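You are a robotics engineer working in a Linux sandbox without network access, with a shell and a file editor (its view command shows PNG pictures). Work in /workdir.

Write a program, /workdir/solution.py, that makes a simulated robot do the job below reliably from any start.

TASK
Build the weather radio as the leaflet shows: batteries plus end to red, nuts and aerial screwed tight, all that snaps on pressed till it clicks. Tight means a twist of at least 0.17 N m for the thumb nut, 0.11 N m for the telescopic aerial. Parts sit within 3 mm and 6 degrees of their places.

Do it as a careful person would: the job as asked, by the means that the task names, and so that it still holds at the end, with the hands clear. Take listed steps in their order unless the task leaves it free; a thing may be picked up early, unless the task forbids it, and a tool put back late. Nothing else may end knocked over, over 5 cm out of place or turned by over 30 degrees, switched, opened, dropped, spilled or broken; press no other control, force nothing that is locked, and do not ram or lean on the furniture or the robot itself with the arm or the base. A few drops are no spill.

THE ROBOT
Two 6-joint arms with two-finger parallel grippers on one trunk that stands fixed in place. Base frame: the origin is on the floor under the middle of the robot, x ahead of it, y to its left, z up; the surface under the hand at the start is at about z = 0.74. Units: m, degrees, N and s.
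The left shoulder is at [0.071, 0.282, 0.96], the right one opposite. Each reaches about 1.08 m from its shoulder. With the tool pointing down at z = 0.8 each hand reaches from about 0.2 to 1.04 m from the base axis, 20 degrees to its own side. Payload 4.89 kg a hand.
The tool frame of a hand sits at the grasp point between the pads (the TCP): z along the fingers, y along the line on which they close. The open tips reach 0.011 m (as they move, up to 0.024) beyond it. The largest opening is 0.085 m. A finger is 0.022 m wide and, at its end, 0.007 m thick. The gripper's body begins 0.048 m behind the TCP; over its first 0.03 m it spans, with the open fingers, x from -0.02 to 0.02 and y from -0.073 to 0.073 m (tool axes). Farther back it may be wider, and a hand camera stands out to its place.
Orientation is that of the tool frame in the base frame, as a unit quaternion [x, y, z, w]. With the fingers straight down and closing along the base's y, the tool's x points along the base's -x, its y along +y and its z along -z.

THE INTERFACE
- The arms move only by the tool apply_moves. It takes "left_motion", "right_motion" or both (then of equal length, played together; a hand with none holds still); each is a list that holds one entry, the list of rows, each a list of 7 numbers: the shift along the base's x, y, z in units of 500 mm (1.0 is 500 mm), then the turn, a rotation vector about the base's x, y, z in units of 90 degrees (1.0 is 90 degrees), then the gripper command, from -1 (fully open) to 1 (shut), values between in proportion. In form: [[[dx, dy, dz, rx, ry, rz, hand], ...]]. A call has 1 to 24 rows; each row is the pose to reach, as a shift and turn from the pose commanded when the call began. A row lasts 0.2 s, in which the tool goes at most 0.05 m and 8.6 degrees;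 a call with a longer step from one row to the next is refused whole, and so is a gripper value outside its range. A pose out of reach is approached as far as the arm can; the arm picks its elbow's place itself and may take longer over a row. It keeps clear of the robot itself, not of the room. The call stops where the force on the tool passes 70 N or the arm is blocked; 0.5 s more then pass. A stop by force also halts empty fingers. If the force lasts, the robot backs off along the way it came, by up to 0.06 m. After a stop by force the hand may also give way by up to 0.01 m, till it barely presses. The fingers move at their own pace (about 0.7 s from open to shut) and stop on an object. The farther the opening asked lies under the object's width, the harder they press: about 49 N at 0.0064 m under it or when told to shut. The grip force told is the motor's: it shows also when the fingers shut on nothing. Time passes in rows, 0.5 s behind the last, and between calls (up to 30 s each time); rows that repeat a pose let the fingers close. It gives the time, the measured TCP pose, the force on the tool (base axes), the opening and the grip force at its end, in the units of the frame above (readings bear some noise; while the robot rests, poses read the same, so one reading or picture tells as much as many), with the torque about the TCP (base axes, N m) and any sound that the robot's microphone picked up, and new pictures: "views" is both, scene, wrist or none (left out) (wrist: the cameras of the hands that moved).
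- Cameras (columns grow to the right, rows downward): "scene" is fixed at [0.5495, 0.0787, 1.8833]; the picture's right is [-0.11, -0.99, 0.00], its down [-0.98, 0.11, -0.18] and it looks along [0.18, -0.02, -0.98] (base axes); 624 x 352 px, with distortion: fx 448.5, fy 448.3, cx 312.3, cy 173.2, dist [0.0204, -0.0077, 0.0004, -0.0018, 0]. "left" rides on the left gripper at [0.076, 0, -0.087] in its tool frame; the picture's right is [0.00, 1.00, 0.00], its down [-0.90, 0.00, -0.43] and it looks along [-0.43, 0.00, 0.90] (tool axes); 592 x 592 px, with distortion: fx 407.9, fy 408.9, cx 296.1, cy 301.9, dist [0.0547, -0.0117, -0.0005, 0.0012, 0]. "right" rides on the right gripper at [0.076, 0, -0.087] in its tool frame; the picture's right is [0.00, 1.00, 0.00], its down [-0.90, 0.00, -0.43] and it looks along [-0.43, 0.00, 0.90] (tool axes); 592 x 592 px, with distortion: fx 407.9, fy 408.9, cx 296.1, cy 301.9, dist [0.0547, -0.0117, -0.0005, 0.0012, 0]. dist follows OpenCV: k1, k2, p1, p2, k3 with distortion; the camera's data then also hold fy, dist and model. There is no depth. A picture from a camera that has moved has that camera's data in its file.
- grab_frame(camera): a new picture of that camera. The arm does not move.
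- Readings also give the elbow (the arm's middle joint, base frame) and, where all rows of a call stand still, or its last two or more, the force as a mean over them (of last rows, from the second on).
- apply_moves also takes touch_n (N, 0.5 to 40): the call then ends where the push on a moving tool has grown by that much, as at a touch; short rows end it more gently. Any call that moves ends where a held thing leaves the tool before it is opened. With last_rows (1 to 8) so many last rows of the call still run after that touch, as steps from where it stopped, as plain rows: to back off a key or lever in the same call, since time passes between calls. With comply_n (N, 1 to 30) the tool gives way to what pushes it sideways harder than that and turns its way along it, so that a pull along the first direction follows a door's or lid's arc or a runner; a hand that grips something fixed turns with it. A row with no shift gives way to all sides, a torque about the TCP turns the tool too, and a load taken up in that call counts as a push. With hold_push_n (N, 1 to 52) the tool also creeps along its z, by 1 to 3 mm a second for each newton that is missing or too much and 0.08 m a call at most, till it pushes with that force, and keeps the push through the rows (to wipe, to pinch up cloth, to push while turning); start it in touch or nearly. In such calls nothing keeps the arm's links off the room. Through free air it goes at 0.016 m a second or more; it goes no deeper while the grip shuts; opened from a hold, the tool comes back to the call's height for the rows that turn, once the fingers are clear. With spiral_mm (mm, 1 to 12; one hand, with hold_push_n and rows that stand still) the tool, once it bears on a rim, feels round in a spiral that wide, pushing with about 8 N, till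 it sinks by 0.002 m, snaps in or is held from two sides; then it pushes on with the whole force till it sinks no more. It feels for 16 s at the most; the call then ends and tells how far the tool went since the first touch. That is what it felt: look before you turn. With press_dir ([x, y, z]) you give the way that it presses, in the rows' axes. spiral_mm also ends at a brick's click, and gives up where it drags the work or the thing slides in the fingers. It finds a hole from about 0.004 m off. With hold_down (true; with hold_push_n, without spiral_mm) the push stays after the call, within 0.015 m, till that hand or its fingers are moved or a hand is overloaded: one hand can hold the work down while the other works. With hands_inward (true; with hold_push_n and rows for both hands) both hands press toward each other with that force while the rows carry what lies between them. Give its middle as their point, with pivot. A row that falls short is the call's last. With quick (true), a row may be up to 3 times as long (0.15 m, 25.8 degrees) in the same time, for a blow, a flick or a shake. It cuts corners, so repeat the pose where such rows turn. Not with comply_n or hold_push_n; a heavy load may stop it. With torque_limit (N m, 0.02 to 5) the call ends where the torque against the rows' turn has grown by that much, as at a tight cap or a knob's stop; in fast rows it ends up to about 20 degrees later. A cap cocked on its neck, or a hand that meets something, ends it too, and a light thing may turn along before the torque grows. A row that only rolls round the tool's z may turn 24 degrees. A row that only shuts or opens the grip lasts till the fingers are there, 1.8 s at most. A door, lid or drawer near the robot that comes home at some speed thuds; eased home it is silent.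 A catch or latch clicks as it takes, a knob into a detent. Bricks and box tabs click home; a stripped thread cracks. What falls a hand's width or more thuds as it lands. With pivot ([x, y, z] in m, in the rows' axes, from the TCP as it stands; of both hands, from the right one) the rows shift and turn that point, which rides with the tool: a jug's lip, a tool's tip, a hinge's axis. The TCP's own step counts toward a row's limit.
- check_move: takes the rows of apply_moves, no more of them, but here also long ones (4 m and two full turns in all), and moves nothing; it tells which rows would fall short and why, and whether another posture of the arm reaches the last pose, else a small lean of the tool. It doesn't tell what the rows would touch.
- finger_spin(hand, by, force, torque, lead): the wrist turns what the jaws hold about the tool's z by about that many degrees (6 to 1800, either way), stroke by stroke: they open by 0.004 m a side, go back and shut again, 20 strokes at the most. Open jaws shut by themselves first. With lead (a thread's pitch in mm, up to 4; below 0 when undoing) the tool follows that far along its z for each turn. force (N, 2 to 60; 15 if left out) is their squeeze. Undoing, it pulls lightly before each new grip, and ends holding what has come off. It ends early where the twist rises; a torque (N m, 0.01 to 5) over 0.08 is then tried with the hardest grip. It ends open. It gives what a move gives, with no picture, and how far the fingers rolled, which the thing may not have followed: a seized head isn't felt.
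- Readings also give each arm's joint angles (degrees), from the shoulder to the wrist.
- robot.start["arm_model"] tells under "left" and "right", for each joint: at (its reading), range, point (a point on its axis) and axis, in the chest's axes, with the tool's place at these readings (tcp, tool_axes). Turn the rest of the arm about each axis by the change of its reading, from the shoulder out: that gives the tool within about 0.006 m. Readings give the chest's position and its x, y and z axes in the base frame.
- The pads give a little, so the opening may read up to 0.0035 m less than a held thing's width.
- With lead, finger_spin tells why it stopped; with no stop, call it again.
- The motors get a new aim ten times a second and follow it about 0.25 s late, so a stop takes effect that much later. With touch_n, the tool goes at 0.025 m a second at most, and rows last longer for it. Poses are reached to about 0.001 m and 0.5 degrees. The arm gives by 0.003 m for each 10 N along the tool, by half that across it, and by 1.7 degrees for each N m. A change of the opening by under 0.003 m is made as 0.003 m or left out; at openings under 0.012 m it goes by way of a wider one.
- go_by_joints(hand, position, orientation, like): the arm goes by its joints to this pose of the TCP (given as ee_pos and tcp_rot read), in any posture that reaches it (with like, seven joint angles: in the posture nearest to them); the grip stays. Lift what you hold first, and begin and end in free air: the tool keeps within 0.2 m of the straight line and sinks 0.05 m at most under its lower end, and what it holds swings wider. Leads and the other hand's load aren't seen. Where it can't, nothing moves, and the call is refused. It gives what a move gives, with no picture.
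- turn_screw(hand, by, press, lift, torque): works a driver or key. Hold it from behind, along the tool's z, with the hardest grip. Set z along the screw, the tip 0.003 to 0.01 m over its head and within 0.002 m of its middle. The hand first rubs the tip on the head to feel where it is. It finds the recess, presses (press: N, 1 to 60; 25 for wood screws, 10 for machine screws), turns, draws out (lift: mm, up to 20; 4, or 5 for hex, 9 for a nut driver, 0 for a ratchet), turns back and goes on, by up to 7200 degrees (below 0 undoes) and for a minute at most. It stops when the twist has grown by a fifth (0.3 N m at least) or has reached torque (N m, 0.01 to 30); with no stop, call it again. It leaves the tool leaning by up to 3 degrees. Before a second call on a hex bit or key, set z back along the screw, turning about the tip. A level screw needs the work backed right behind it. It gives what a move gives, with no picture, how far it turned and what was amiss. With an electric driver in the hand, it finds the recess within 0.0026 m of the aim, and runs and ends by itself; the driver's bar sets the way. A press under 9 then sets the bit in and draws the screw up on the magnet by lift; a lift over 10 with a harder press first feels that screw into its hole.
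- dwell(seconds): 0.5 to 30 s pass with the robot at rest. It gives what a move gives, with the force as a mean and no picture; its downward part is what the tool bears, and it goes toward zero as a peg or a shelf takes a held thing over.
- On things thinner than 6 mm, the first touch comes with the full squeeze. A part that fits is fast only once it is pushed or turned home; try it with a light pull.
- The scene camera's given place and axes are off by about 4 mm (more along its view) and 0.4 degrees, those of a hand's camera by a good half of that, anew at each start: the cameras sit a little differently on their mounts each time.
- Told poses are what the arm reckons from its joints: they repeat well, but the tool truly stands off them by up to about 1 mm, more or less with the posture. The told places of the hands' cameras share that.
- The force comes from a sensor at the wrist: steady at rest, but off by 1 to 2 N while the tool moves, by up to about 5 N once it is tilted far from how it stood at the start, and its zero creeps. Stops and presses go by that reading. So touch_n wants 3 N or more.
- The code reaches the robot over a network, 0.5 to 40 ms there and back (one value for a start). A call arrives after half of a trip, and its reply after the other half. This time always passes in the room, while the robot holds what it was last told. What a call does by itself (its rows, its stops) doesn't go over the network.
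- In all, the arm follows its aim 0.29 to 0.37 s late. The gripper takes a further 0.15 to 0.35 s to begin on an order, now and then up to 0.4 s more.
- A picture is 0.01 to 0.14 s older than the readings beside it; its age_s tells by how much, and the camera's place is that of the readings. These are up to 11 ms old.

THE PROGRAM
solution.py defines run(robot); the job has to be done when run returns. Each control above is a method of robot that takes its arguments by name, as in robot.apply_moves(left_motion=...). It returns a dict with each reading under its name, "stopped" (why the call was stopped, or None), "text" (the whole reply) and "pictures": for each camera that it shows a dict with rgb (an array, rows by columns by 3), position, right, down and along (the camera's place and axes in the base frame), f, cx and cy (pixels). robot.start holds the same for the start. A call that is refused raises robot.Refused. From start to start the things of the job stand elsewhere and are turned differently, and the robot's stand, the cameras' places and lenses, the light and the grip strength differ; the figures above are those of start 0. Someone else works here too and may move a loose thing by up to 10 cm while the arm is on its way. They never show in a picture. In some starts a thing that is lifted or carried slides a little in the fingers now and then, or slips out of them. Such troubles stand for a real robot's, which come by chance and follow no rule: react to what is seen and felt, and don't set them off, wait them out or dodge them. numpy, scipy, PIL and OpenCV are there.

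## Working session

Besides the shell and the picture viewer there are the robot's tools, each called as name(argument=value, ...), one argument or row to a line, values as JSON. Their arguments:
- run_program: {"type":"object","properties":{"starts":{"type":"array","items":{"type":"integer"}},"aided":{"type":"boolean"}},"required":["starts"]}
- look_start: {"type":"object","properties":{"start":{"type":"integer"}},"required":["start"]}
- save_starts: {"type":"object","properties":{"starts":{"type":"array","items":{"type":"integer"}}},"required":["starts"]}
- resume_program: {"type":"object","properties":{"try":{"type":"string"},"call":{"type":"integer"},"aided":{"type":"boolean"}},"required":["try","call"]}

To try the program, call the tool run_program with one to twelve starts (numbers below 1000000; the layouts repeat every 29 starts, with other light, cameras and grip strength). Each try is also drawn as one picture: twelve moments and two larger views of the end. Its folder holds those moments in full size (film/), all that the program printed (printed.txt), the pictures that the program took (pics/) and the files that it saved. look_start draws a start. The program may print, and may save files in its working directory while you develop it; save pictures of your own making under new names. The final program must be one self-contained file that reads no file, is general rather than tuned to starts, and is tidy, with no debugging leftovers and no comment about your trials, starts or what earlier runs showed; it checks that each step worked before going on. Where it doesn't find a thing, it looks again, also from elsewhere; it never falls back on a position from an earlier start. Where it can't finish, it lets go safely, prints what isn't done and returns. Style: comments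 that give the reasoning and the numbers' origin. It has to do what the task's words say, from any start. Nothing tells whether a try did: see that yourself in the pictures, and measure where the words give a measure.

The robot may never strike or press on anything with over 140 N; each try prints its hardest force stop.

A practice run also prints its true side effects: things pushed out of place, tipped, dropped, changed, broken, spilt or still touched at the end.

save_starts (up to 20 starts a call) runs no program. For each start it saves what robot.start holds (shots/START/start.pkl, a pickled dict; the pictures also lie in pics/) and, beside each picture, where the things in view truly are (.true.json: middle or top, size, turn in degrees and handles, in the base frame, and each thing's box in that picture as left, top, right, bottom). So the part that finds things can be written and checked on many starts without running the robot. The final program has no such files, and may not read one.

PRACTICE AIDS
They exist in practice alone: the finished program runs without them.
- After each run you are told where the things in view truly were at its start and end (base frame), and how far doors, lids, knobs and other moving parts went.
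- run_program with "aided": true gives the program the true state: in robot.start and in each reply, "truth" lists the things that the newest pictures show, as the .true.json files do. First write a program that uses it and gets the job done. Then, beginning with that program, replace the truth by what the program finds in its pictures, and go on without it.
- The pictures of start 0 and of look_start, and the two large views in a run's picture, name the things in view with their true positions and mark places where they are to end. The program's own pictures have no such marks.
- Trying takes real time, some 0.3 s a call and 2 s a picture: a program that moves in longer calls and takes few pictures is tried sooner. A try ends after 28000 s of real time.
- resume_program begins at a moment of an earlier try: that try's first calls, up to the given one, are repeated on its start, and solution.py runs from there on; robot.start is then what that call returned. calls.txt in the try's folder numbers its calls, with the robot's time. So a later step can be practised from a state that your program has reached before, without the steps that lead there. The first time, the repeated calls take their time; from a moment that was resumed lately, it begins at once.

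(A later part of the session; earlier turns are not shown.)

```bash
cd /workdir; cat src/c_view.py src/d_parts.py
```

```text
# ---------------------------------------------------------------------------------------------
# Pictures, and fitting shapes to their edges
# ---------------------------------------------------------------------------------------------

# Edges are sought in brightness and two colour differences. Brightness counts less, as shadows change it.
CONTRAST = np.array([[0.2, 0.2, 0.2], [1.0, -1.0, 0.0], [0.4, 0.4, -0.8]])
GRAIN = 0.012                                 # a picture's grain makes steps up to this


def tones(rgb):
    return cv2.transform(cv2.log(rgb + 8), TONE)          # the 8 keeps the grain of dark pixels in bounds


class View:
    """An undistorted picture of a hand camera, with the camera's pose and its own fingers masked."""

    def __init__(self, picture, arm, bench):
        self.arm, self.bench = arm, bench
        self.K = np.array([[picture['f'], 0, picture['cx']], [0, picture['fy'], picture['cy']], [0, 0, 1]])
        rows, columns = picture['rgb'].shape[:2]
        u, v = cv2.initUndistortRectifyMap(self.K, np.asarray(picture['dist'], float), None, self.K,
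                                           (columns, rows), cv2.CV_32F)
        rgb = cv2.remap(np.float32(picture['rgb']), u, v, cv2.INTER_LINEAR, borderMode=cv2.BORDER_REPLICATE)
        self.rgb = cv2.GaussianBlur(rgb, (0, 0), 0.7)
        axes = Rotation.from_matrix(np.c_[picture['right'], picture['down'], picture['along']])
        self.told = pose(picture['position'], axes.as_matrix())
        self.T = self.told @ arm.mount_error
        self.hidden = (u < 0) | (v < 0) | (u > columns - 1) | (v > rows - 1)
        fingers = np.uint8(self.painted([(finger_shape(arm.opening), arm.T)]) != TINT['top'])
        self.hidden |= cv2.dilate(fingers, np.ones((7, 7), np.uint8)) > 0

    def painted(self, bodies):
        """A rough picture of the bodies on the top, as colour numbers; higher solids cover lower ones."""
        picture = np.full(self.rgb.shape[:2], TINT['top'], np.uint8)
        solids = [solid for shape, T in bodies for solid in zip(carry(T, shape.corners), shape.tint)]
        for corners, tint in sorted(solids, key=lambda solid: solid[0][:, 2].max()):
            outline = np.int32(np.round(np.clip(self.project(corners), -9999, 9999)))
            cv2.fillConvexPoly(picture, cv2.convexHull(outline), int(tint))
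        return picture

    def patches(self):
        """The smooth patches as (mask of every second pixel, colour), the widest first. Shadows are soft and
        change the tone by some 0.005 a pixel, while the faintest rim of a thing makes 0.03."""
        soft = tones(cv2.GaussianBlur(self.rgb, (0, 0), 1))
        slope = sum((cv2.Sobel(soft, cv2.CV_32F, *way) ** 2).sum(2) for way in ((0, 1), (1, 0))) ** 0.5 / 8
        smooth = cv2.morphologyEx(np.uint8((slope < 0.015) & ~self.hidden), cv2.MORPH_OPEN, np.ones((5, 5), np.uint8))
        _, labels, stats, _ = cv2.connectedComponentsWithStats(smooth, connectivity=4)
        area = stats[1:, cv2.CC_STAT_AREA]
        masks = [labels[::2, ::2] == 1 + i for i in np.argsort(-area)[:max(1, (area > 0.025 * labels.size).sum())]]
        return [(mask, np.median(self.rgb[::2, ::2][mask], 0)) for mask in masks if mask.any()]

    def plain(self):
        """Every second pixel that looks like the bare top: wide smooth patches of its hue, lit or shaded.
        The grey side of the leaflet's stand is bluer by 0.1 or more."""
        plain = np.zeros_like(self.hidden[::2, ::2])
        for rank, (mask, colour) in enumerate(self.patches):
            bright, red, yellow = TONE @ np.log((colour + 8) / (self.arm.top_colour + 8))
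            plain |= mask & (-0.6 < bright < (0.08 if rank else 0.25) and abs(red) < 0.08 and -0.08 < yellow < 0.14)
        return plain

    def on_top(self):
        """Every second pixel that looks at the top rather than past its edges."""
        pixels = 2 * np.indices(self.plain.shape)[::-1].reshape(2, -1).T
        x, y, _ = self.on_level(pixels, TABLE).T
        return ((x > self.bench.low[0] + 0.005) & (y < self.bench.high[1] - 0.005)).reshape(self.plain.shape)

    @property
    def bare(self):
        return self.plain & self.on_top

    def tone(self):
        """The tone of every second pixel; the bare top close by tells the light best."""
        tone = tones(self.rgb)[::2, ::2] - tones(self.arm.top_colour[None, None])
        bare = np.float32(self.bare[..., None])
        light = cv2.blur(cv2.blur(np.dstack([tone * bare, bare]), (35, 35)), (35, 35))
        return tone - light[..., :3] / (light[..., 3:] + 0.01)

    def likeness(self, tint):
        """How well every second pixel goes with a colour (or a picture of them), from 0 to 1."""
        off = (self.tone - TONES[tint]) / SPREADS[tint]
        return 1 / (1 + (np.einsum('ijk,ijk->ij', off, off) / 4) ** 2)

    def explained(self, bodies):
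        """How far the bodies and the bare top account for every second pixel, from 0 to 1."""
        tint = self.painted(bodies)[::2, ::2]
        bare = cv2.dilate(np.uint8(self.bare), np.ones((5, 5), np.uint8)) > 0
        known = tint != TINT['top']
        return np.where(known | self.on_top, self.likeness(tint) * np.where(bare | known, 1, np.float32(0.15)), 0.8)

    def flattened(self, image, grid, z):
        """An image of every second pixel as it falls on a grid at a height; 0 where the view is hidden."""
        plane = self.K @ self.T[:3, :3].T @ np.c_[grid.cell * X, grid.cell * Y, np.r_[grid.origin, z] - self.eye]
        return cv2.warpPerspective(np.float32(image * ~self.hidden[::2, ::2]), plane * [[1], [1], [2]], grid.size,
                                   flags=cv2.INTER_LINEAR | cv2.WARP_INVERSE_MAP)

    @property
    def eye(self):
        return self.T[:3, 3]

    def project(self, points):
        p = (np.asarray(points) - self.eye) @ self.T[:3, :3] @ self.K.T
        return p[..., :2] / np.maximum(p[..., 2:], 1e-3)

    def rays(self, pixels):
        return unit(np.c_[pixels, np.ones(len(pixels))] @ np.linalg.inv(self.K).T @ self.T[:3, :3].T)

    def on_level(self, pixels, z):
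        rays = self.rays(np.reshape(pixels, (-1, 2)))
        return self.eye + rays * (z - self.eye[2]) / np.minimum(rays[:, 2:], -1e-3)

    def shows(self, pixels):
        rows, columns = self.hidden.shape
        u, v = np.moveaxis(np.round(np.clip(pixels, -1, 9999)).astype(int), -1, 0)
        inside = (u > 3) & (v > 3) & (u < columns - 4) & (v < rows - 4)
        return inside & ~self.hidden[v * inside, u * inside]

    def sample(self, pixels):
        grid = np.float32(pixels).reshape(len(pixels), -1, 2)
        rgb = cv2.remap(self.rgb, grid, None, cv2.INTER_LINEAR, borderMode=cv2.BORDER_REPLICATE)
        return rgb.reshape(*pixels.shape[:-1], 3) / self.arm.top_colour


def cast(bodies, eye, rays):
    """What rays meet first among bodies, (shape, pose) each: distance, body (-1: none) and colour."""
    depth, body = np.full(len(rays), np.inf), np.full(len(rays), -1)
    tint = np.full(len(rays), TINT['top'])
    for i, (shape, T) in enumerate(bodies):
        d, solid = shape.cast(carry(inverse(T), eye), rays @ T[:3, :3])
        nearer = d < depth
        depth[nearer], body[nearer], tint[nearer] = d[nearer], i, shape.tint[solid[nearer]]
    return depth, body, tint


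class Outline:
    """The edges of a shape that a view should show: those with another colour on either side."""

    def __init__(self, view, shape, T, others=(), most=500):
        self.view = view
        points, along, solid = shape.edges(carry(inverse(T), view.eye))
        bodies = [(shape, T), *others]
        index = np.flatnonzero(view.shows(view.project(carry(T, points))))
        index = index[::len(index) // (8 * most) + 1]
        offset = carry(T, points[index]) - view.eye
        index = index[cast(bodies, view.eye, unit(offset))[0] > np.linalg.norm(offset, axis=1) - 0.4 * MM]
        pixel = view.project(carry(T, points[index]))
        normal = unit(view.project(carry(T, points[index] + 1e-4 * along[index])) - pixel)[:, ::-1] * (1, -1)
        ahead, behind = (cast(bodies, view.eye, view.rays(pixel + side * normal))[2] for side in (1.2, -1.2))
        own = shape.tint[solid[index]]
        keep = np.flatnonzero((ahead != behind) & ((ahead == own) | (behind == own)))
        keep = keep[np.linspace(0, len(keep) - 1, min(len(keep), most)).astype(int)]
        self.index, self.points, self.normal = index[keep], points[index[keep]], normal[keep]
        self.steps = (PALETTE[ahead[keep]] - PALETTE[behind[keep]]) @ CONTRAST.T

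    def match(self, T, reach):
        """Seeks each edge up to reach pixels aside: offsets in pixels and weights (0: not found)."""
        if not len(self.points):
            return np.zeros(0), np.zeros(0)
        s = np.arange(-reach - 2.0, reach + 3)
        line = self.view.project(carry(T, self.points))[:, None] + s[:, None] * self.normal[:, None]
        colour = self.view.sample(line) @ CONTRAST.T
        change = colour[:, 2:] - colour[:, :-2]
        n, rises = np.arange(len(line)), unit(self.steps) @ change.transpose(0, 2, 1)
        shade = rises.max(2).argmax(1)
        rise, step = rises[n, shade], self.steps[n, shade]
        # A change of another hue than expected is some other edge, and a nearer edge is the likelier one.
        likeness = np.maximum(rise, 0) / (np.linalg.norm(change, axis=2) + 1e-6)
        peak = (rise[:, 1:-1] >= rise[:, :-2]) & (rise[:, 1:-1] >= rise[:, 2:])
        merit = (rise * likeness ** 2)[:, 1:-1] * peak * (1 - 0.5 * (s[2:-2] / reach) ** 2)
        k = merit.argmax(1)
        a, b, c = rise[n, k], rise[n, k + 1], rise[n, k + 2]
        offset = s[k + 2] + np.clip(0.5 * (a - c) / np.minimum(a - 2 * b + c, -1e-6), -0.5, 0.5)
        # A blurred edge makes about a third of its step within the 2 pixels compared.
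        strength = merit[n, k] / (0.25 * np.linalg.norm(step, axis=1))
        weight = np.clip(strength, 0, 1) * np.clip(merit[n, k] / 0.05, 0, 1)
        found = (strength > 0.25) & (merit[n, k] > GRAIN)
        return offset, weight * found * self.view.shows(line[:, [0, -1]]).all(1)

    def slopes(self, T, about):
        """How far each edge moves along its normal, in pixels, per twist of the shape about a point."""
        view, points = self.view, carry(T, self.points)
        depth = (points - view.eye) @ view.T[:3, 2]
        n = self.normal * np.diag(view.K)[:2]
        across = -(self.normal * (view.project(points) - view.K[:2, 2])).sum(1)
        g = np.c_[n, across] / depth[:, None] @ view.T[:3, :3].T
        return np.c_[g, np.cross(points - about, g)]


def robust(offset, weight, reach):
    """Cauchy weights whose scale shrinks with the search."""
    return weight / (1 + (offset / max(0.7, reach / 3)) ** 2)


def fit(views, shape, T, leeway, others=(), reaches=(12, 8, 5, 3, 3), most=500, axes=np.eye(3)):
    """Moves a shape till its edges lie on those of the views. leeway: how far it is expected to be off,
    as a shift (m) and a turn (rad) along the axes. Returns the pose and the share of edges found, which is
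    NaN if there are hardly any in view."""
    axes = np.kron(np.eye(2), axes)
    stiffness = axes / np.square(leeway) @ axes.T
    moved, share = np.zeros(6), 0.0
    for reach in reaches:
        outlines = [Outline(view, shape, T, others, most) for view in views]
        if sum(len(o.points) for o in outlines) < 12:
            return T, np.nan
        for _ in range(2):
            about = carry(T, shape.middle)
            offset, weight = map(np.concatenate, zip(*(o.match(T, reach) for o in outlines)))
            J = np.vstack([o.slopes(T, about) for o in outlines])
            w = robust(offset, weight, reach) / 10          # neighbouring samples err alike, some ten in a row
            twist = np.linalg.solve(J.T @ (J * w[:, None]) + stiffness, J.T @ (w * offset) - stiffness @ moved)
            T, moved = twisted(T, twist, about), moved + twist
            share = np.mean((weight > 0) * np.exp(-0.5 * ((offset - J @ twist) / 1.5) ** 2))
    return T, share


def calibrate(views, arms, shape, T):
    """Finds how the hand cameras truly sit, from views of one shape that stands on the top. Returns its pose.
    The mounts are told to within some 3 mm and 0.3 degrees, which keeps the solution in bounds."""
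    stiffness = 1 / np.square([0.02, 0.02, 1e-5, 1e-5, 1e-5, 0.1] + ([0.003] * 3 + [0.005] * 3) * len(arms))
    moved = np.zeros(len(stiffness))
    for reach in (10, 7, 5, 3, 3):
        normal, pull = np.diag(stiffness), -stiffness * moved
        for view in views:
            outline = Outline(view, shape, T, most=800)
            offset, weight = outline.match(T, reach)
            J, first = np.zeros((len(offset), len(moved))), 6 + 6 * arms.index(view.arm)
            J[:, :6] = outline.slopes(T, T[:3, 3])
            J[:, first:first + 6] = -outline.slopes(T, view.eye) @ np.kron(np.eye(2), view.T[:3, :3])
            w = robust(offset, weight, reach) / 10
            normal, pull = normal + J.T @ (J * w[:, None]), pull + J.T @ (w * offset)
        step = np.linalg.solve(normal, pull)
        moved += step
        T = twisted(T, step[:6], T[:3, 3])
        for arm, twist in zip(arms, step[6:].reshape(-1, 6)):
            arm.mount_error = arm.mount_error @ twisted(np.eye(4), twist, np.zeros(3))
        for view in views:
            view.T = view.told @ view.arm.mount_error
    return T


# ---------------------------------------------------------------------------------------------
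# The kit, as measured on close-up pictures. The chassis' x points to its battery bay.
# ---------------------------------------------------------------------------------------------

NUT_STUDS, AERIAL_STUD, LAMP = [(-122, -11), (45, -13)], (-122, 62), (45, -58)
SHAFTS, DYNAMO_AT, CELL_ROWS = [(-95, -46), (-52, -46), (-2, -46)], (20, 36), (-43.2, 0, 43.2)

CHASSIS = Shape(
    box(0, 0, 0, 2, 200, 100, 'black'), box(0, 0, 2, 6, 279, 159, 'orange'), box(64, 0, 6, 41.3, 4, 154, 'orange'),
    *[box(0, s * 78.5, 2, 41.3, 280, 3, 'orange') for s in (-1, 1)],
    *[box(s * 138.5, 0, 2, 41.3, 3, 160, 'orange') for s in (-1, 1)],
    disc(-90, 25, 6, 20, 20, 'black', 16), disc(*LAMP, 6, 42, 9, 'black', 5),
    *[disc(*at, 6, 42, 7, 'black') for at in NUT_STUDS + [AERIAL_STUD]],
    *[disc(*at, 42, 57, 3, 'steel') for at in NUT_STUDS + [AERIAL_STUD]],
    *[disc(x, -46, 6, 18, 8, 'black') for x in (-74, -28)], *[disc(x, -46, 18, 27, 2, 'steel') for x in (-74, -28)],
    *[box(x, -46, 6, 18, 6, 36, 'black') for x in (-106, 10)],
    *[box(20, 36 + s * 22.75, 6, 12, 49, 3.5, 'black') for s in (-1, 1)],
    *[box(20 + s * 22.75, 36, 6, 12, 3.5, 49, 'black') for s in (-1, 1)],
    *[box(-34.3, y, 6, 21.5, 17, 6, 'black') for y in (8, 60)],
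    *[box(-34.3 + s * 7.1, y, 21.5, 30, 2.5, 6, 'black') for y in (8, 60) for s in (-1, 1)],
    *[box(-34.3, y, 6, 29, 9.5, 2.5, 'black') for y in (-1.5, 69.7)],
    *[solid for y in CELL_ROWS for solid in (
        box(102, y, 6, 13.7, 40, 32, 'black'), box(130, y, 6, 34.4, 4, 17.5, 'red'),
        box(73.7, y, 6, 34.4, 4, 17.5, 'black'),
        *[box(102 + a * 17, y + b * 15, 13.7, 25.5, 5.5, 2.5, 'black') for a in (-1, 1) for b in (-1, 1)])],
    spacing=2)
PANEL = Shape(
    box(-38.5, 0, 0, 4, 203, 160, 'cream'), box(-38, 22, 17.5, 28, 11.7, 76.5, 'black'),
    *[box(-38, y, 4, 17.5, 10.3, 9.5, 'black') for y in (-11.5, 55.5)],
    disc(*LAMP, 4, 9.5, 11.5, 'black', 8.5), disc(*LAMP, 4, 4.1, 8.5, 'hole'),
    *[disc(*at, 4, 4.1, 3.4, 'hole') for at in NUT_STUDS], disc(*AERIAL_STUD, 4, 4.1, 4.3, 'hole'),
    *[disc(*at, 4, 4.1, 5.1, 'hole') for at in SHAFTS + [DYNAMO_AT]],
    disc(-90, 25, 4, 4.1, 26, 'hole'), spacing=2)
BOARD = Shape(
    box(0, 0, 0, 4, 128, 42, 'green'), box(46, 0, 4, 21, 28, 28, 'steel'), box(-25, -14.5, 4, 6, 18, 7, 'black'),
    *[box(x, 0, 4, 21, 18, 18, 'steel') for x in (-47, -4)], *[disc(x, 0, 21, 41, 2.8, 'brass') for x in (-47, -4, 46)],
    *[disc(x, y, 4, 13.7, 3.3, colour)
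      for x, y, colour in ((-30, 14, 'blue'), (-20, 14, 'blue'), (25, 14, 'copper'), (16, -14, 'black'))])
SPEAKER = Shape(disc(0, 0, 0, 15, 15, 'black'), disc(0, 0, 15, 22, 19, 'steel'), disc(0, 0, 22, 32.6, 27, 'steel'),
                disc(0, 0, 32.6, 32.8, 24.3, 'black'))
DYNAMO = Shape(box(0, 0, 0, 19.5, 39.8, 39.8, 'blue'), disc(0, 0, 19.5, 30.5, 17, 'steel'), disc(0, 0, 30.5, 53, 2.8, 'steel'))
ROD = Shape(disc(0, 0, -32.8, 32.8, 5, 'black'), disc(0, 0, -15.3, 15.3, 7.7, 'copper'))
BATTERY = Shape(disc(0, 0, -25, -24, 12.5, 'chrome'), disc(0, 0, -24, 11.6, 12.8, 'purple'),
                disc(0, 0, 11.6, 22.2, 12.8, 'white'), disc(0, 0, 22.2, 22.6, 10, 'chrome'),
                disc(0, 0, 22.6, 25, 2.8, 'chrome'))
LID = Shape(box(0, 0, 5, 9, 75, 160, 'orange'), box(0, 0, 9, 24, 10, 50, 'orange'),
            *[box(s * 33, 0, 0, 5, 3, 150, 'orange') for s in (-1, 1)])
NUT = Shape(disc(0, 0, 0, 9, 11.5, 'brass'), disc(0, 0, 9, 15.7, 12.4, 'brass'))
SMALL_KNOB = Shape(disc(0, 0, 0, 9, 10.4, 'black'), disc(0, 0, 9, 16.8, 10.9, 'black'))
TUNING_KNOB = Shape(disc(0, 0, 0, 9, 16.1, 'teal'), disc(0, 0, 9, 16.8, 16.9, 'teal'))
CRANK = Shape(disc(0, 0, 0, 15.7, 10.9, 'black'), disc(0, 0, 15.7, 17, 9.6, 'black'),
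              box(17.7, 0, 0, 5.5, 29.5, 11.5, 'black'), disc(27.5, 0, 5.5, 26.4, 5.8, 'yellow'))
BULB = Shape(disc(0, 0, 0, 12, 4.6, 'steel'), disc(0, 0, 12, 29.3, 6.8, 'glass'), disc(0, 0, 29.3, 32.7, 4.2, 'glass'), spacing=1)
CAP = Shape(disc(0, 0, 0, 22.5, 14.8, 'red'), disc(0, 0, 22.5, 26, 11, 'red'))
AERIAL = Shape(disc(0, 0, 0, 30, 8.8, 'black'), disc(0, 0, 30, 112, 3.5, 'top'), disc(0, 0, 112, 126.5, 2.6, 'top'),
               disc(0, 0, 126.5, 133.5, 4.3, 'steel'))

STAND = Shape(box(0, 0, 0, 8, 150, 50, 'wood'), disc(19, 0, 8, 20, 9, 'wood', 5.5), disc(19, 0, 8, 8.1, 5.5, 'hole'),
              *[box(x, 0, 8, 24, 6, 20, 'wood') for x in (-65, -13)], spacing=2)
TRAY = Shape(box(0, 0, 0, 4, 152, 75, 'grey'),
             *[box(s * x, 0, 4, 8, 3, 40, 'grey') for x in (10, 41.5, 61.5) for s in (-1, 1)], spacing=2)
```

```bash
cd /workdir; cat src/e_arm.py src/f_kinds.py
```

```text
# ---------------------------------------------------------------------------------------------
# The arms
# ---------------------------------------------------------------------------------------------

# Link lengths and offsets, read off robot.start["arm_model"].
UPPER_ARM, FOREARM, WRIST_ASIDE, WRIST_AHEAD, WRIST_TO_TCP = 0.425, 0.392, 0.134, 0.1, 0.242
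FULL_OPENING = 0.085
FINGERS_DOWN = spin(Y, 180)
HOVER, LOOK = 0.045, 0.08                     # a part waits so high over its seat; a hand looks from so far back


def tool_turn(heading=0.0, lean=0.0, roll=0.0):
    """Fingers down, swung by lean towards the heading, and rolled about their own axis (degrees)."""
    return spin(Z, heading) @ spin(Y, -lean) @ FINGERS_DOWN @ spin(Z, roll)


def tip_reach(opening):
    """How far the tips lie beyond the TCP: they swing on 57 mm links, from 11 mm open to 24 mm shut."""
    return np.sqrt(0.0572 ** 2 - (opening / 2 - 0.0049) ** 2) - 0.0325


@functools.lru_cache(maxsize=256)
def hand_spheres(opening):
    """The hand as rows (x, y, z, radius) in the tool frame, from its pictures by the other hand."""
    y, tip = opening / 2 / MM, tip_reach(opening) / MM
    finger = [(x, y + 3.5, tip - up, 3.5) for x in (-7.5, -2.5, 2.5, 7.5) for up in np.arange(3.5, 38, 5)]
    finger += [(x, y + 7, tip - up, 6) for x in (-2.5, 2.5) for up in (11, 17, 23, 29, 35)]
    finger += [(x, y + out, tip - up, 10) for x in (-6, 6) for out, up in ((9, 47), (24, 52))]
    finger += [(x, (y + 24) * (1 - s) + (52 + y / 3) * s, (tip - 52) * (1 - s) - (70 + y / 3) * s, 13)
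               for x in (-8, 8) for s in (0.33, 0.66, 1)]
    body = [(0, side, -70, 22) for side in (-22, 0, 22)] + [(0, 0, -up, 43) for up in (125, 165, 205)]
    body += [(80, 0, -103, 26), (52, 0, -118, 12), (-42, 0, -97, 22), (-42, 0, -114, 22)]    # camera, plug
    return np.array(finger + [(x, -y, z, r) for x, y, z, r in finger] + body) * MM


def finger_shape(opening):
    """What of its own hand a camera sees, in the tool frame."""
    y, tip = opening / 2 / MM, tip_reach(opening) / MM
    return Shape(box(0, 0, -100, -49, 32, 80, 'black'), *[solid for s in (-1, 1) for solid in (
        box(0, s * (y + 3.5), tip - 38, tip, 22, 7, 'black'),
        box(0, s * (y + 7), tip - 40, tip - 5, 15, 12, 'black'),
        box(0, s * (y + 16), tip - 58, tip - 37, 30, 34, 'black'),
        box(0, s * (y / 2 + 34), -90, tip - 50, 40, 56, 'black'))], spacing=200)


class Mishap(Exception):
    """A step didn't go as planned; look again and try anew."""


class Arm:
    def __init__(self, robot, side, sounds):
        self.robot, self.side, self.sounds, self.out = robot, side, sounds, 1 if side == 'left' else -1
        self.base = np.add(robot.start['chest position'], robot.start['arm_model'][side]['point'][0])
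        self.mount_error = np.eye(4)
        self.top_colour = None
        self.asked = FULL_OPENING
        self.load = self.hold = self.in_hand = None             # what it holds, how it took that, its pose in the tool frame
        self.first_sight = None                                 # how the load looked before it could slide
        self.home = pose((0.45, 0.45 * self.out, 1.05)) @ FINGERS_DOWN         # in front of the top, out of the way
        self.read(robot.start)

    def call(self, control, **arguments):
        try:
            reply = getattr(self.robot, control)(**arguments)
        except self.robot.Refused as refusal:
            raise Mishap(f'the robot refused a move ({refusal})') from None
        self.read(reply)
        return reply

    def read(self, reply):
        side = self.side
        self.T = pose(reply[side + '_ee_pos'], Rotation.from_quat(reply[side + '_tcp_rot']).as_matrix())
        self.force, self.opening = np.array(reply[side + '_force']), reply[side + '_grip_width']
        self.stopped, self.pictures = reply['stopped'] or '', reply.get('pictures')
        self.sounds += [word for line in reply['text'].splitlines() if line.startswith('heard')
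                        for word in re.findall('snap|pop', line)]
        if load := self.load:
            load.T = self.T @ self.in_hand
            if 'left the tool' in self.stopped or self.opening < self.hold.grip.width / 2:
                self.load, load.lost, load.fallen = None, True, True
                raise Mishap(f'the {load.kind.name} slipped out of the fingers')

    def solve(self, T):
        """Joint angles (rad) for tool poses with the elbow up, and the reach to spare (< 0: can't)."""
        x, y, z = T[..., :3, 0], T[..., :3, 1], T[..., :3, 2]
        wrist = T[..., :3, 3] - WRIST_TO_TCP * z - self.base
        heading = np.arctan2(wrist[..., 1], wrist[..., 0]) + self.out * np.arcsin(
            np.minimum(WRIST_ASIDE / np.hypot(wrist[..., 0], wrist[..., 1]), 1))
        ahead = np.stack([np.cos(heading), np.sin(heading), 0 * heading], -1)
        hinge = np.cross(Z, ahead)
        link = unit(np.cross(z, hinge))
        u, v = ((wrist - WRIST_AHEAD * link) * ahead).sum(-1), (wrist - WRIST_AHEAD * link)[..., 2]
        elbow = np.arccos(np.clip((u * u + v * v - UPPER_ARM ** 2 - FOREARM ** 2) / (2 * UPPER_ARM * FOREARM), -1, 1))
        shoulder = np.arctan2(u, v) - np.arctan2(FOREARM * np.sin(elbow), UPPER_ARM + FOREARM * np.cos(elbow))
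        pitch = np.arctan2(link[..., 2], (link * ahead).sum(-1))
        aside = np.arcsin(np.clip((z * hinge).sum(-1), -1, 1))
        roll = np.arctan2(-(y * link).sum(-1), -(x * link).sum(-1))
        # The roll joint ends at 175 degrees, and the wrist is singular when the tool points along the hinges.
        allowed = (np.abs(roll) < np.radians(170)) & (np.abs(aside) < np.radians(65)) & (np.abs(pitch) < 1.6)
        spare = np.where(allowed, UPPER_ARM + FOREARM - np.hypot(u, v), -1.0)
        return np.stack([heading, shoulder, elbow, pitch, aside, roll], -1), spare

    def reaches(self, T, spare=0.003):
        return self.solve(T)[1] > spare

    def posture(self, joints):
        """The tool's pose at these joint angles, and the forearm and wrist as spheres."""
        heading, shoulder, elbow, pitch, aside, roll = joints
        ahead = np.array([np.cos(heading), np.sin(heading), 0])
        hinge = np.array([-ahead[1], ahead[0], 0])
        along = np.sin(shoulder + elbow) * ahead + np.cos(shoulder + elbow) * Z
        end = self.base + UPPER_ARM * (np.sin(shoulder) * ahead + np.cos(shoulder) * Z) + FOREARM * along
        bend = end - self.out * WRIST_ASIDE * hinge
        link, down = np.cos(pitch) * ahead + np.sin(pitch) * Z, np.sin(pitch) * ahead - np.cos(pitch) * Z
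        z = np.sin(aside) * hinge + np.cos(aside) * down
        across = np.cos(aside) * hinge - np.sin(aside) * down
        x, y = -np.cos(roll) * link - np.sin(roll) * across, np.cos(roll) * across - np.sin(roll) * link
        wrist = bend + WRIST_AHEAD * link
        centres = [end - s * along for s in (0, 0.08, 0.16, 0.24)] + [(end + bend) / 2, bend, bend - 0.03 * link, wrist]
        return pose(wrist + WRIST_TO_TCP * z, np.c_[x, y, z]), np.c_[centres, np.full(len(centres), 0.062)]

    def spheres(self, T, opening):
        hand = hand_spheres(opening)
        return np.r_[np.c_[carry(T, hand[:, :3]), hand[:, 3]], self.posture(self.solve(T)[0])[1]]

    def sweep(self, A, B):
        """Tool poses on the straight way in joint space from A to B, within the limits of a row."""
        a, b = self.solve(A)[0], self.solve(B)[0]
        rows = max(1, int(np.abs(b - a).max() / 0.3))
        while True:
            way = [self.posture(a + (b - a) * s)[0] for s in np.linspace(0, 1, rows + 1)]
            over = max(max(np.linalg.norm(Q[:3, 3] - P[:3, 3]) / 0.045, np.linalg.norm(turn_between(P, Q)) / 8)
                       for P, Q in zip(way, way[1:]))
            if over <= 1:
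                return way[1:-1] + [B]
            rows = int(rows * over) + 1

    @staticmethod
    def line(A, B, step=0.04):
        """Tool poses on the straight line from A to B."""
        shift, turn = B[:3, 3] - A[:3, 3], turn_between(A, B)
        rows = int(max(np.linalg.norm(shift) / step, np.linalg.norm(turn) / 8)) + 1
        return [twisted(A, np.r_[shift, np.radians(turn)] * k / rows, A[:3, 3]) for k in range(1, rows + 1)]

    def follow(self, way, **options):
        """Runs through the poses, 24 rows a call; True unless it was stopped."""
        grip = float(np.clip(1 - 2 * self.asked / FULL_OPENING, -1, 1))
        for first in range(0, len(way), 24):
            rows = [[*map(float, (T[:3, 3] - self.T[:3, 3]) / 0.5), *map(float, turn_between(self.T, T) / 90), grip]
                    for T in way[first:first + 24]]
            self.call('apply_moves', **{self.side + '_motion': [rows]}, **options)
            if self.stopped:
                return False
        return True

    def move(self, T, step=0.04, **options):
        return self.follow(self.line(self.T, T, step), **options)

    def set_fingers(self, opening):
        self.asked = min(opening, FULL_OPENING)
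        self.follow([self.T])

    def push(self, force, **options):
        """Bears straight down with a force for a good second."""
        self.follow([self.T] * 6, hold_push_n=force, press_dir=[0, 0, -1], **options)

    def ease(self, rest):
        """Takes back a push that has been added to the force at rest; the arm gives some 2200 N/m."""
        for _ in range(4):
            if self.force[2] - rest[2] < 2:
                break
            self.move(raised(self.T, (self.force[2] - rest[2]) / 2200))

    def let_go(self, opening):
        self.load = None
        self.set_fingers(opening)
        self.move(backed(self.T, LOOK), 0.016)

    def feel(self, T):
        """Goes slowly towards a pose till something is touched; True if it was."""
        return not self.move(T, 0.003, touch_n=4)

    def twirl(self, degrees, torque):
        """Screws what is between the fingers onto its stud, of 1 mm pitch. Returns how far the fingers rolled."""
        reply = self.call('finger_spin', hand=self.side, by=degrees, force=15, torque=torque, lead=1.0)
        self.asked = self.opening
        return abs(reply['fingers rolled'])


# ---------------------------------------------------------------------------------------------
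# Kinds of things, and the ways to hold them
# ---------------------------------------------------------------------------------------------

UPRIGHT, LYING, FLIPPED = np.eye(4), spin(Y, 90), spin(X, 180)
ON_EDGE = {side: spin(Y, 10) @ spin(X, 90 * side) for side in (1, -1)}       # the crank's hub is thicker than its handle
ON_RIM = spin(Y, 62)                          # the loudspeaker, on the edges of its magnet and its rim
ROUND, BOTH_WAYS, ACROSS = 24, (0, 180), (90, -90)
LEANS = (0, 15, -15, 30, -30, 45, -42)        # above 0 the camera is on top; underneath it soon meets the top

# The tool's pose in the thing's frame, how much worse the grip is than the best one for that thing, and by how much
# the opening may read less than the width; the pads give by up to 3.5 mm.
Grip = collections.namedtuple('Grip', 'tool width cost play', defaults=[0, 0.005])


def grips(at, width, below, headings=(0,), leans=LEANS, rest=UPRIGHT, cost=0):
    """Grips on a resting thing that close across each heading, on a point and a width in mm. The pads reach
    below that point by so much. They are 22 mm wide, so the more they lean, the more it is their corner that holds."""
    found = []
    for heading, lean in itertools.product(headings, leans):
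        a = np.radians(lean)
        tip = mm(11 * np.sign(lean) * (np.cos(a) - 1 + abs(lean) / 45), 0, 11 * abs(np.sin(a)) - below)
        tool = pose(carry(rest, np.multiply(at, MM))) @ spin(Z, heading) @ tip @ tool_turn(0, lean, 180)
        found.append(Grip(inverse(rest) @ backed(tool, tip_reach(width * MM)), width * MM, cost))
    return found


def tipping(z, width, leans=(52, -38)):
    """Grips that serve a part both on end and on its side, with the middle of the fingertips on its axis at a height
    (mm). The hand leans by 52 degrees with its camera on top, and so by 38 with the camera underneath."""
    return [Grip(backed(mm(0, 0, z) @ tool_turn(0, lean, 180), tip_reach(width * MM)), width * MM) for lean in leans]


class Kind:
    """fold: how many turns about its own z leave it alike. rests: how it can lie on the top, the usual way first."""

    def __init__(self, name, shape, grips=(), fold=1, rests=(UPRIGHT,), reversible=False, count=1, hollow=False):
        self.name, self.shape, self.grips, self.count, self.hollow = name, shape, grips, count, hollow
        self.symmetries = np.array([spin(Z, 360 * k / fold) @ flip for k in range(fold)
                                    for flip in (UPRIGHT, FLIPPED)[:1 + reversible]])
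        self.rests = [pose(-carry(R, shape.middle) * (1, 1, 0) - carry(R, shape.corners)[..., 2].min() * Z) @ R
                      for R in rests]

    def headings(self, rest, step):
        """The turns about the vertical in which a rest looks different."""
        fold = ((rest @ self.symmetries @ inverse(rest))[:, 2, 2] > 0.999).sum()
        return np.arange(0, 360 / fold - 1e-6, max(step, 15 * (fold > 4)))


def squat(name, shape, z, width, below, count=1):
    """A short round part with a blind hole underneath. It stands upright at first, but can fall any way up.
    A leaning finger's corner reaches 8.7 mm lower than the middle of its tip."""
    height = shape.high[2] / MM
    ways = grips((0, 0, z), width, below) + tipping(10, width) + tipping(height - 10, width, (142, -128))
    for across, headings, rest in ((width, BOTH_WAYS, LYING), (height, ACROSS, LYING), (width, (0,), FLIPPED)):
        ways += grips((0, 0, height / 2), across, 5, headings, (0, 15, 30, -30), rest, 0.3)
    return Kind(name, shape, ways, ROUND, [UPRIGHT, LYING, FLIPPED], count=count, hollow=True)


def lump(thing):
    """A small thing as a kind that is taken by its middle from any side, and leaning as far as the top allows.
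    It may turn as the jaws shut, so such grips serve to get it out of a corner, but not to fit it."""
    shape, rest, ways = thing.shape, pose(turn=thing.T[:3, :3]), []
    for heading in range(0, 360, 10):
        turned = spin(Z, -heading) @ rest
        x, y, z = carry(turned, shape.wire - shape.middle).T / MM
        y = y[np.abs(x) <= max(11, np.abs(x).min())]      # what comes between the pads
        at = shape.middle / MM + (y.min() + y.max()) / 2 * turned[1, :3]
        ways += grips(at, min(np.ptp(y), 80), min(4, -z.min() - 2), (heading,), LEANS + (52, -48), rest)
    widest = min(0.07, 1.5 * min(grip.width for grip in ways))
    return Kind(thing.kind.name, shape, [g._replace(play=0.45 * g.width) for g in ways if g.width < widest], rests=[rest])


WALL_GRIPS = [grip for s in (-1, 1) for at, headings in (
    *[((x, s * 78.5, 36), BOTH_WAYS) for x in (-50, -10, 30)], *[((s * 138.5, y, 36), ACROSS) for y in (-22, 22)])
    for grip in grips(at, 3, 10, headings, (0, 15))]
HANDLE_GRIPS = grips((-38, 22, 64.5), 12, 9, ACROSS)         # on the chassis, once the panel is on

# Large and striking things come first: what they explain can't be taken for a smaller thing.
KINDS = {kind.name: kind for kind in (
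    Kind('chassis', CHASSIS, WALL_GRIPS),
    # Held the first way round, the panel lets the camera see past its edge.
    Kind('panel', PANEL, grips((-38, 3, 22.5), 12, 9, (90,)) + grips((-38, 3, 22.5), 12, 9, (-90,), cost=0.8)),
    Kind('lid', LID, grips((0, 0, 17), 10, 5.7, (90,)) + grips((0, 0, 17), 50, 5.7, cost=0.2)
         + [grip for y in (55, -55) for grip in grips((0, y, 7), 75, 5, (90,), cost=1)], 2),
    Kind('stand', STAND),
    Kind('tray', TRAY, fold=2),
    Kind('tuner board', BOARD, grips((-4, 0, 13), 18, 6.5, BOTH_WAYS + ACROSS) + grips((46, 0, 13), 28, 6.5, BOTH_WAYS)),
    Kind('loudspeaker', SPEAKER, grips((0, 0, 27), 53.6, 9.3), ROUND, [UPRIGHT, ON_RIM]),
    Kind('dynamo', DYNAMO, grips((0, 0, 16), 40, 6.5) + tipping(10, 40) + grips((0, 0, 12), 40, 3, BOTH_WAYS, (0, 15), LYING),
         4, [UPRIGHT, LYING]),
    Kind('ferrite rod', ROD, grips((0, 0, 0), 15.5, 5, rest=LYING) + grips((0, 0, 0), 66, 5, (90,), rest=LYING, cost=0.4),
         ROUND, [LYING], reversible=True),
    Kind('battery', BATTERY, grips((0, 0, 0), 25, 6.2, BOTH_WAYS, rest=LYING)
         + grips((0, 0, 0), 50, 9, ACROSS, rest=LYING, cost=0.4), ROUND, [LYING, UPRIGHT, FLIPPED], count=3),
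    squat('tuning knob', TUNING_KNOB, 9, 33.6, 6),
    squat('cap', CAP, 17, 29.5, 6),
    Kind('crank', CRANK, grips((0, 0, 9.5), 22, 6, BOTH_WAYS, (0, 15, -15)) + [
        grip for side, rest in ON_EDGE.items()
        for grip in grips((11.2, 1.9 * side, 17), 43.5, 9, ACROSS, rest=rest) + grips((0, 0, 8.2), 16.5, 7, BOTH_WAYS, rest=rest)],
        rests=[*ON_EDGE.values(), UPRIGHT]),
    squat('thumb nut', NUT, 8.5, 24.8, 5.2, count=2),
    squat('small knob', SMALL_KNOB, 9, 22, 6, count=2),
    Kind('aerial', AERIAL, grips((0, 0, 95), 8, 11, leans=(0, 15, 30)) + tipping(15, 17.6)
         + grips((0, 0, 20), 17.6, 5, BOTH_WAYS, (0, 15), LYING), ROUND, [UPRIGHT, LYING]),
    # Taken near its tip and leaning towards its base, the lying bulb can be turned upright in the same grip.
    Kind('bulb', BULB, grips((0, 0, 29.5), 13.6, 6, leans=(-23, -45), rest=LYING)
         + grips((0, 0, 20), 13.6, 5, BOTH_WAYS, rest=LYING) + grips((0, 0, 16.7), 33.5, 5.5, ACROSS, rest=LYING, cost=0.6),
         ROUND, [LYING]))}


class Thing:
    def __init__(self, kind, T):
        self.kind, self.shape, self.T = kind, kind.shape, T
        self.seat = None                      # its pose in the chassis, once it is there
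        self.proud = 0.0                      # how far it has still to be pressed or screwed down
        self.faint = False                    # it was found with so little merit that it may be something else
        self.lost = False                     # it isn't where it was last seen
        self.fallen = False                   # it has fallen once, so it may lie anywhere and any way up
        self.stuck = False                    # it lies on its seat, but has to be lifted and put on anew
        self.stubborn = False                 # it has once been pressed in vain

    @property
    def middle(self):
        return carry(self.T, self.shape.middle)


class Step:
    """A part's way into the chassis. seat: its pose there in the end. It is let go so much above that (mm); if it stops
    higher still by more than slack, it bears on a rim. lips: by how much more springy clips may hold it up. push: the force to seat it in the grip (N). top: the height on it
    to press on for a click. twist: how tight to screw it (N m). steepest: how far the hand may lean."""

    def __init__(self, name, seat, above=0.0, slack=1.5, lips=0.0, push=6, top=None, twist=None, steepest=20):
        self.kind, self.seat, self.above, self.slack, self.push = KINDS[name], seat, above * MM, slack * MM, push
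        self.lips, self.top, self.twist, self.steepest = lips * MM, top, twist, steepest

    def holds(self, T):
        """Whether a part at this pose in the chassis is in the seat; a round one's own turn is known to 7.5 degrees."""
        shift = carry(T, self.kind.shape.middle) - carry(self.seat, self.kind.shape.middle)
        turn = min(np.linalg.norm(turn_between(self.seat @ alike, T)) for alike in self.kind.symmetries)
        return np.linalg.norm(shift[:2]) < 0.003 and -0.004 < shift[2] < self.above + self.slack + self.lips + 0.0015 and turn < 9


# The leaflet's order. The batteries' own z is their plus end; it goes to the red contacts at the chassis' +x.
STEPS = [
    Step('dynamo', mm(*DYNAMO_AT, 6)),
    Step('loudspeaker', mm(-90, 25, 6)),
    Step('tuner board', mm(-48, -46, 18)),
    Step('ferrite rod', mm(-34.3, 34, 26.5) @ spin(Z, 90) @ LYING),
    *[Step('battery', mm(102.7, y, 26.7) @ LYING, slack=4, lips=5, push=22, top=12.8) for y in CELL_ROWS],
    Step('panel', mm(0, 0, 42), slack=2),
    Step('lid', mm(101.5, 0, 37), 1, push=20, top=24, steepest=35),
    *[Step('thumb nut', mm(*at, 46), 5.8, twist=0.17) for at in NUT_STUDS],
    Step('tuning knob', mm(*SHAFTS[2], 48), 1, top=17),
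    *[Step('small knob', mm(*at, 48), 1, top=17) for at in SHAFTS[:2]],
    Step('crank', mm(*DYNAMO_AT, 48), 1, top=17),
    Step('bulb', mm(*LAMP, 30), 9, push=0, top=33.5, steepest=70),
    Step('cap', mm(*LAMP, 45), 1, top=26),
    Step('aerial', mm(*AERIAL_STUD, 46), 3.3, twist=0.11, steepest=55)]
```

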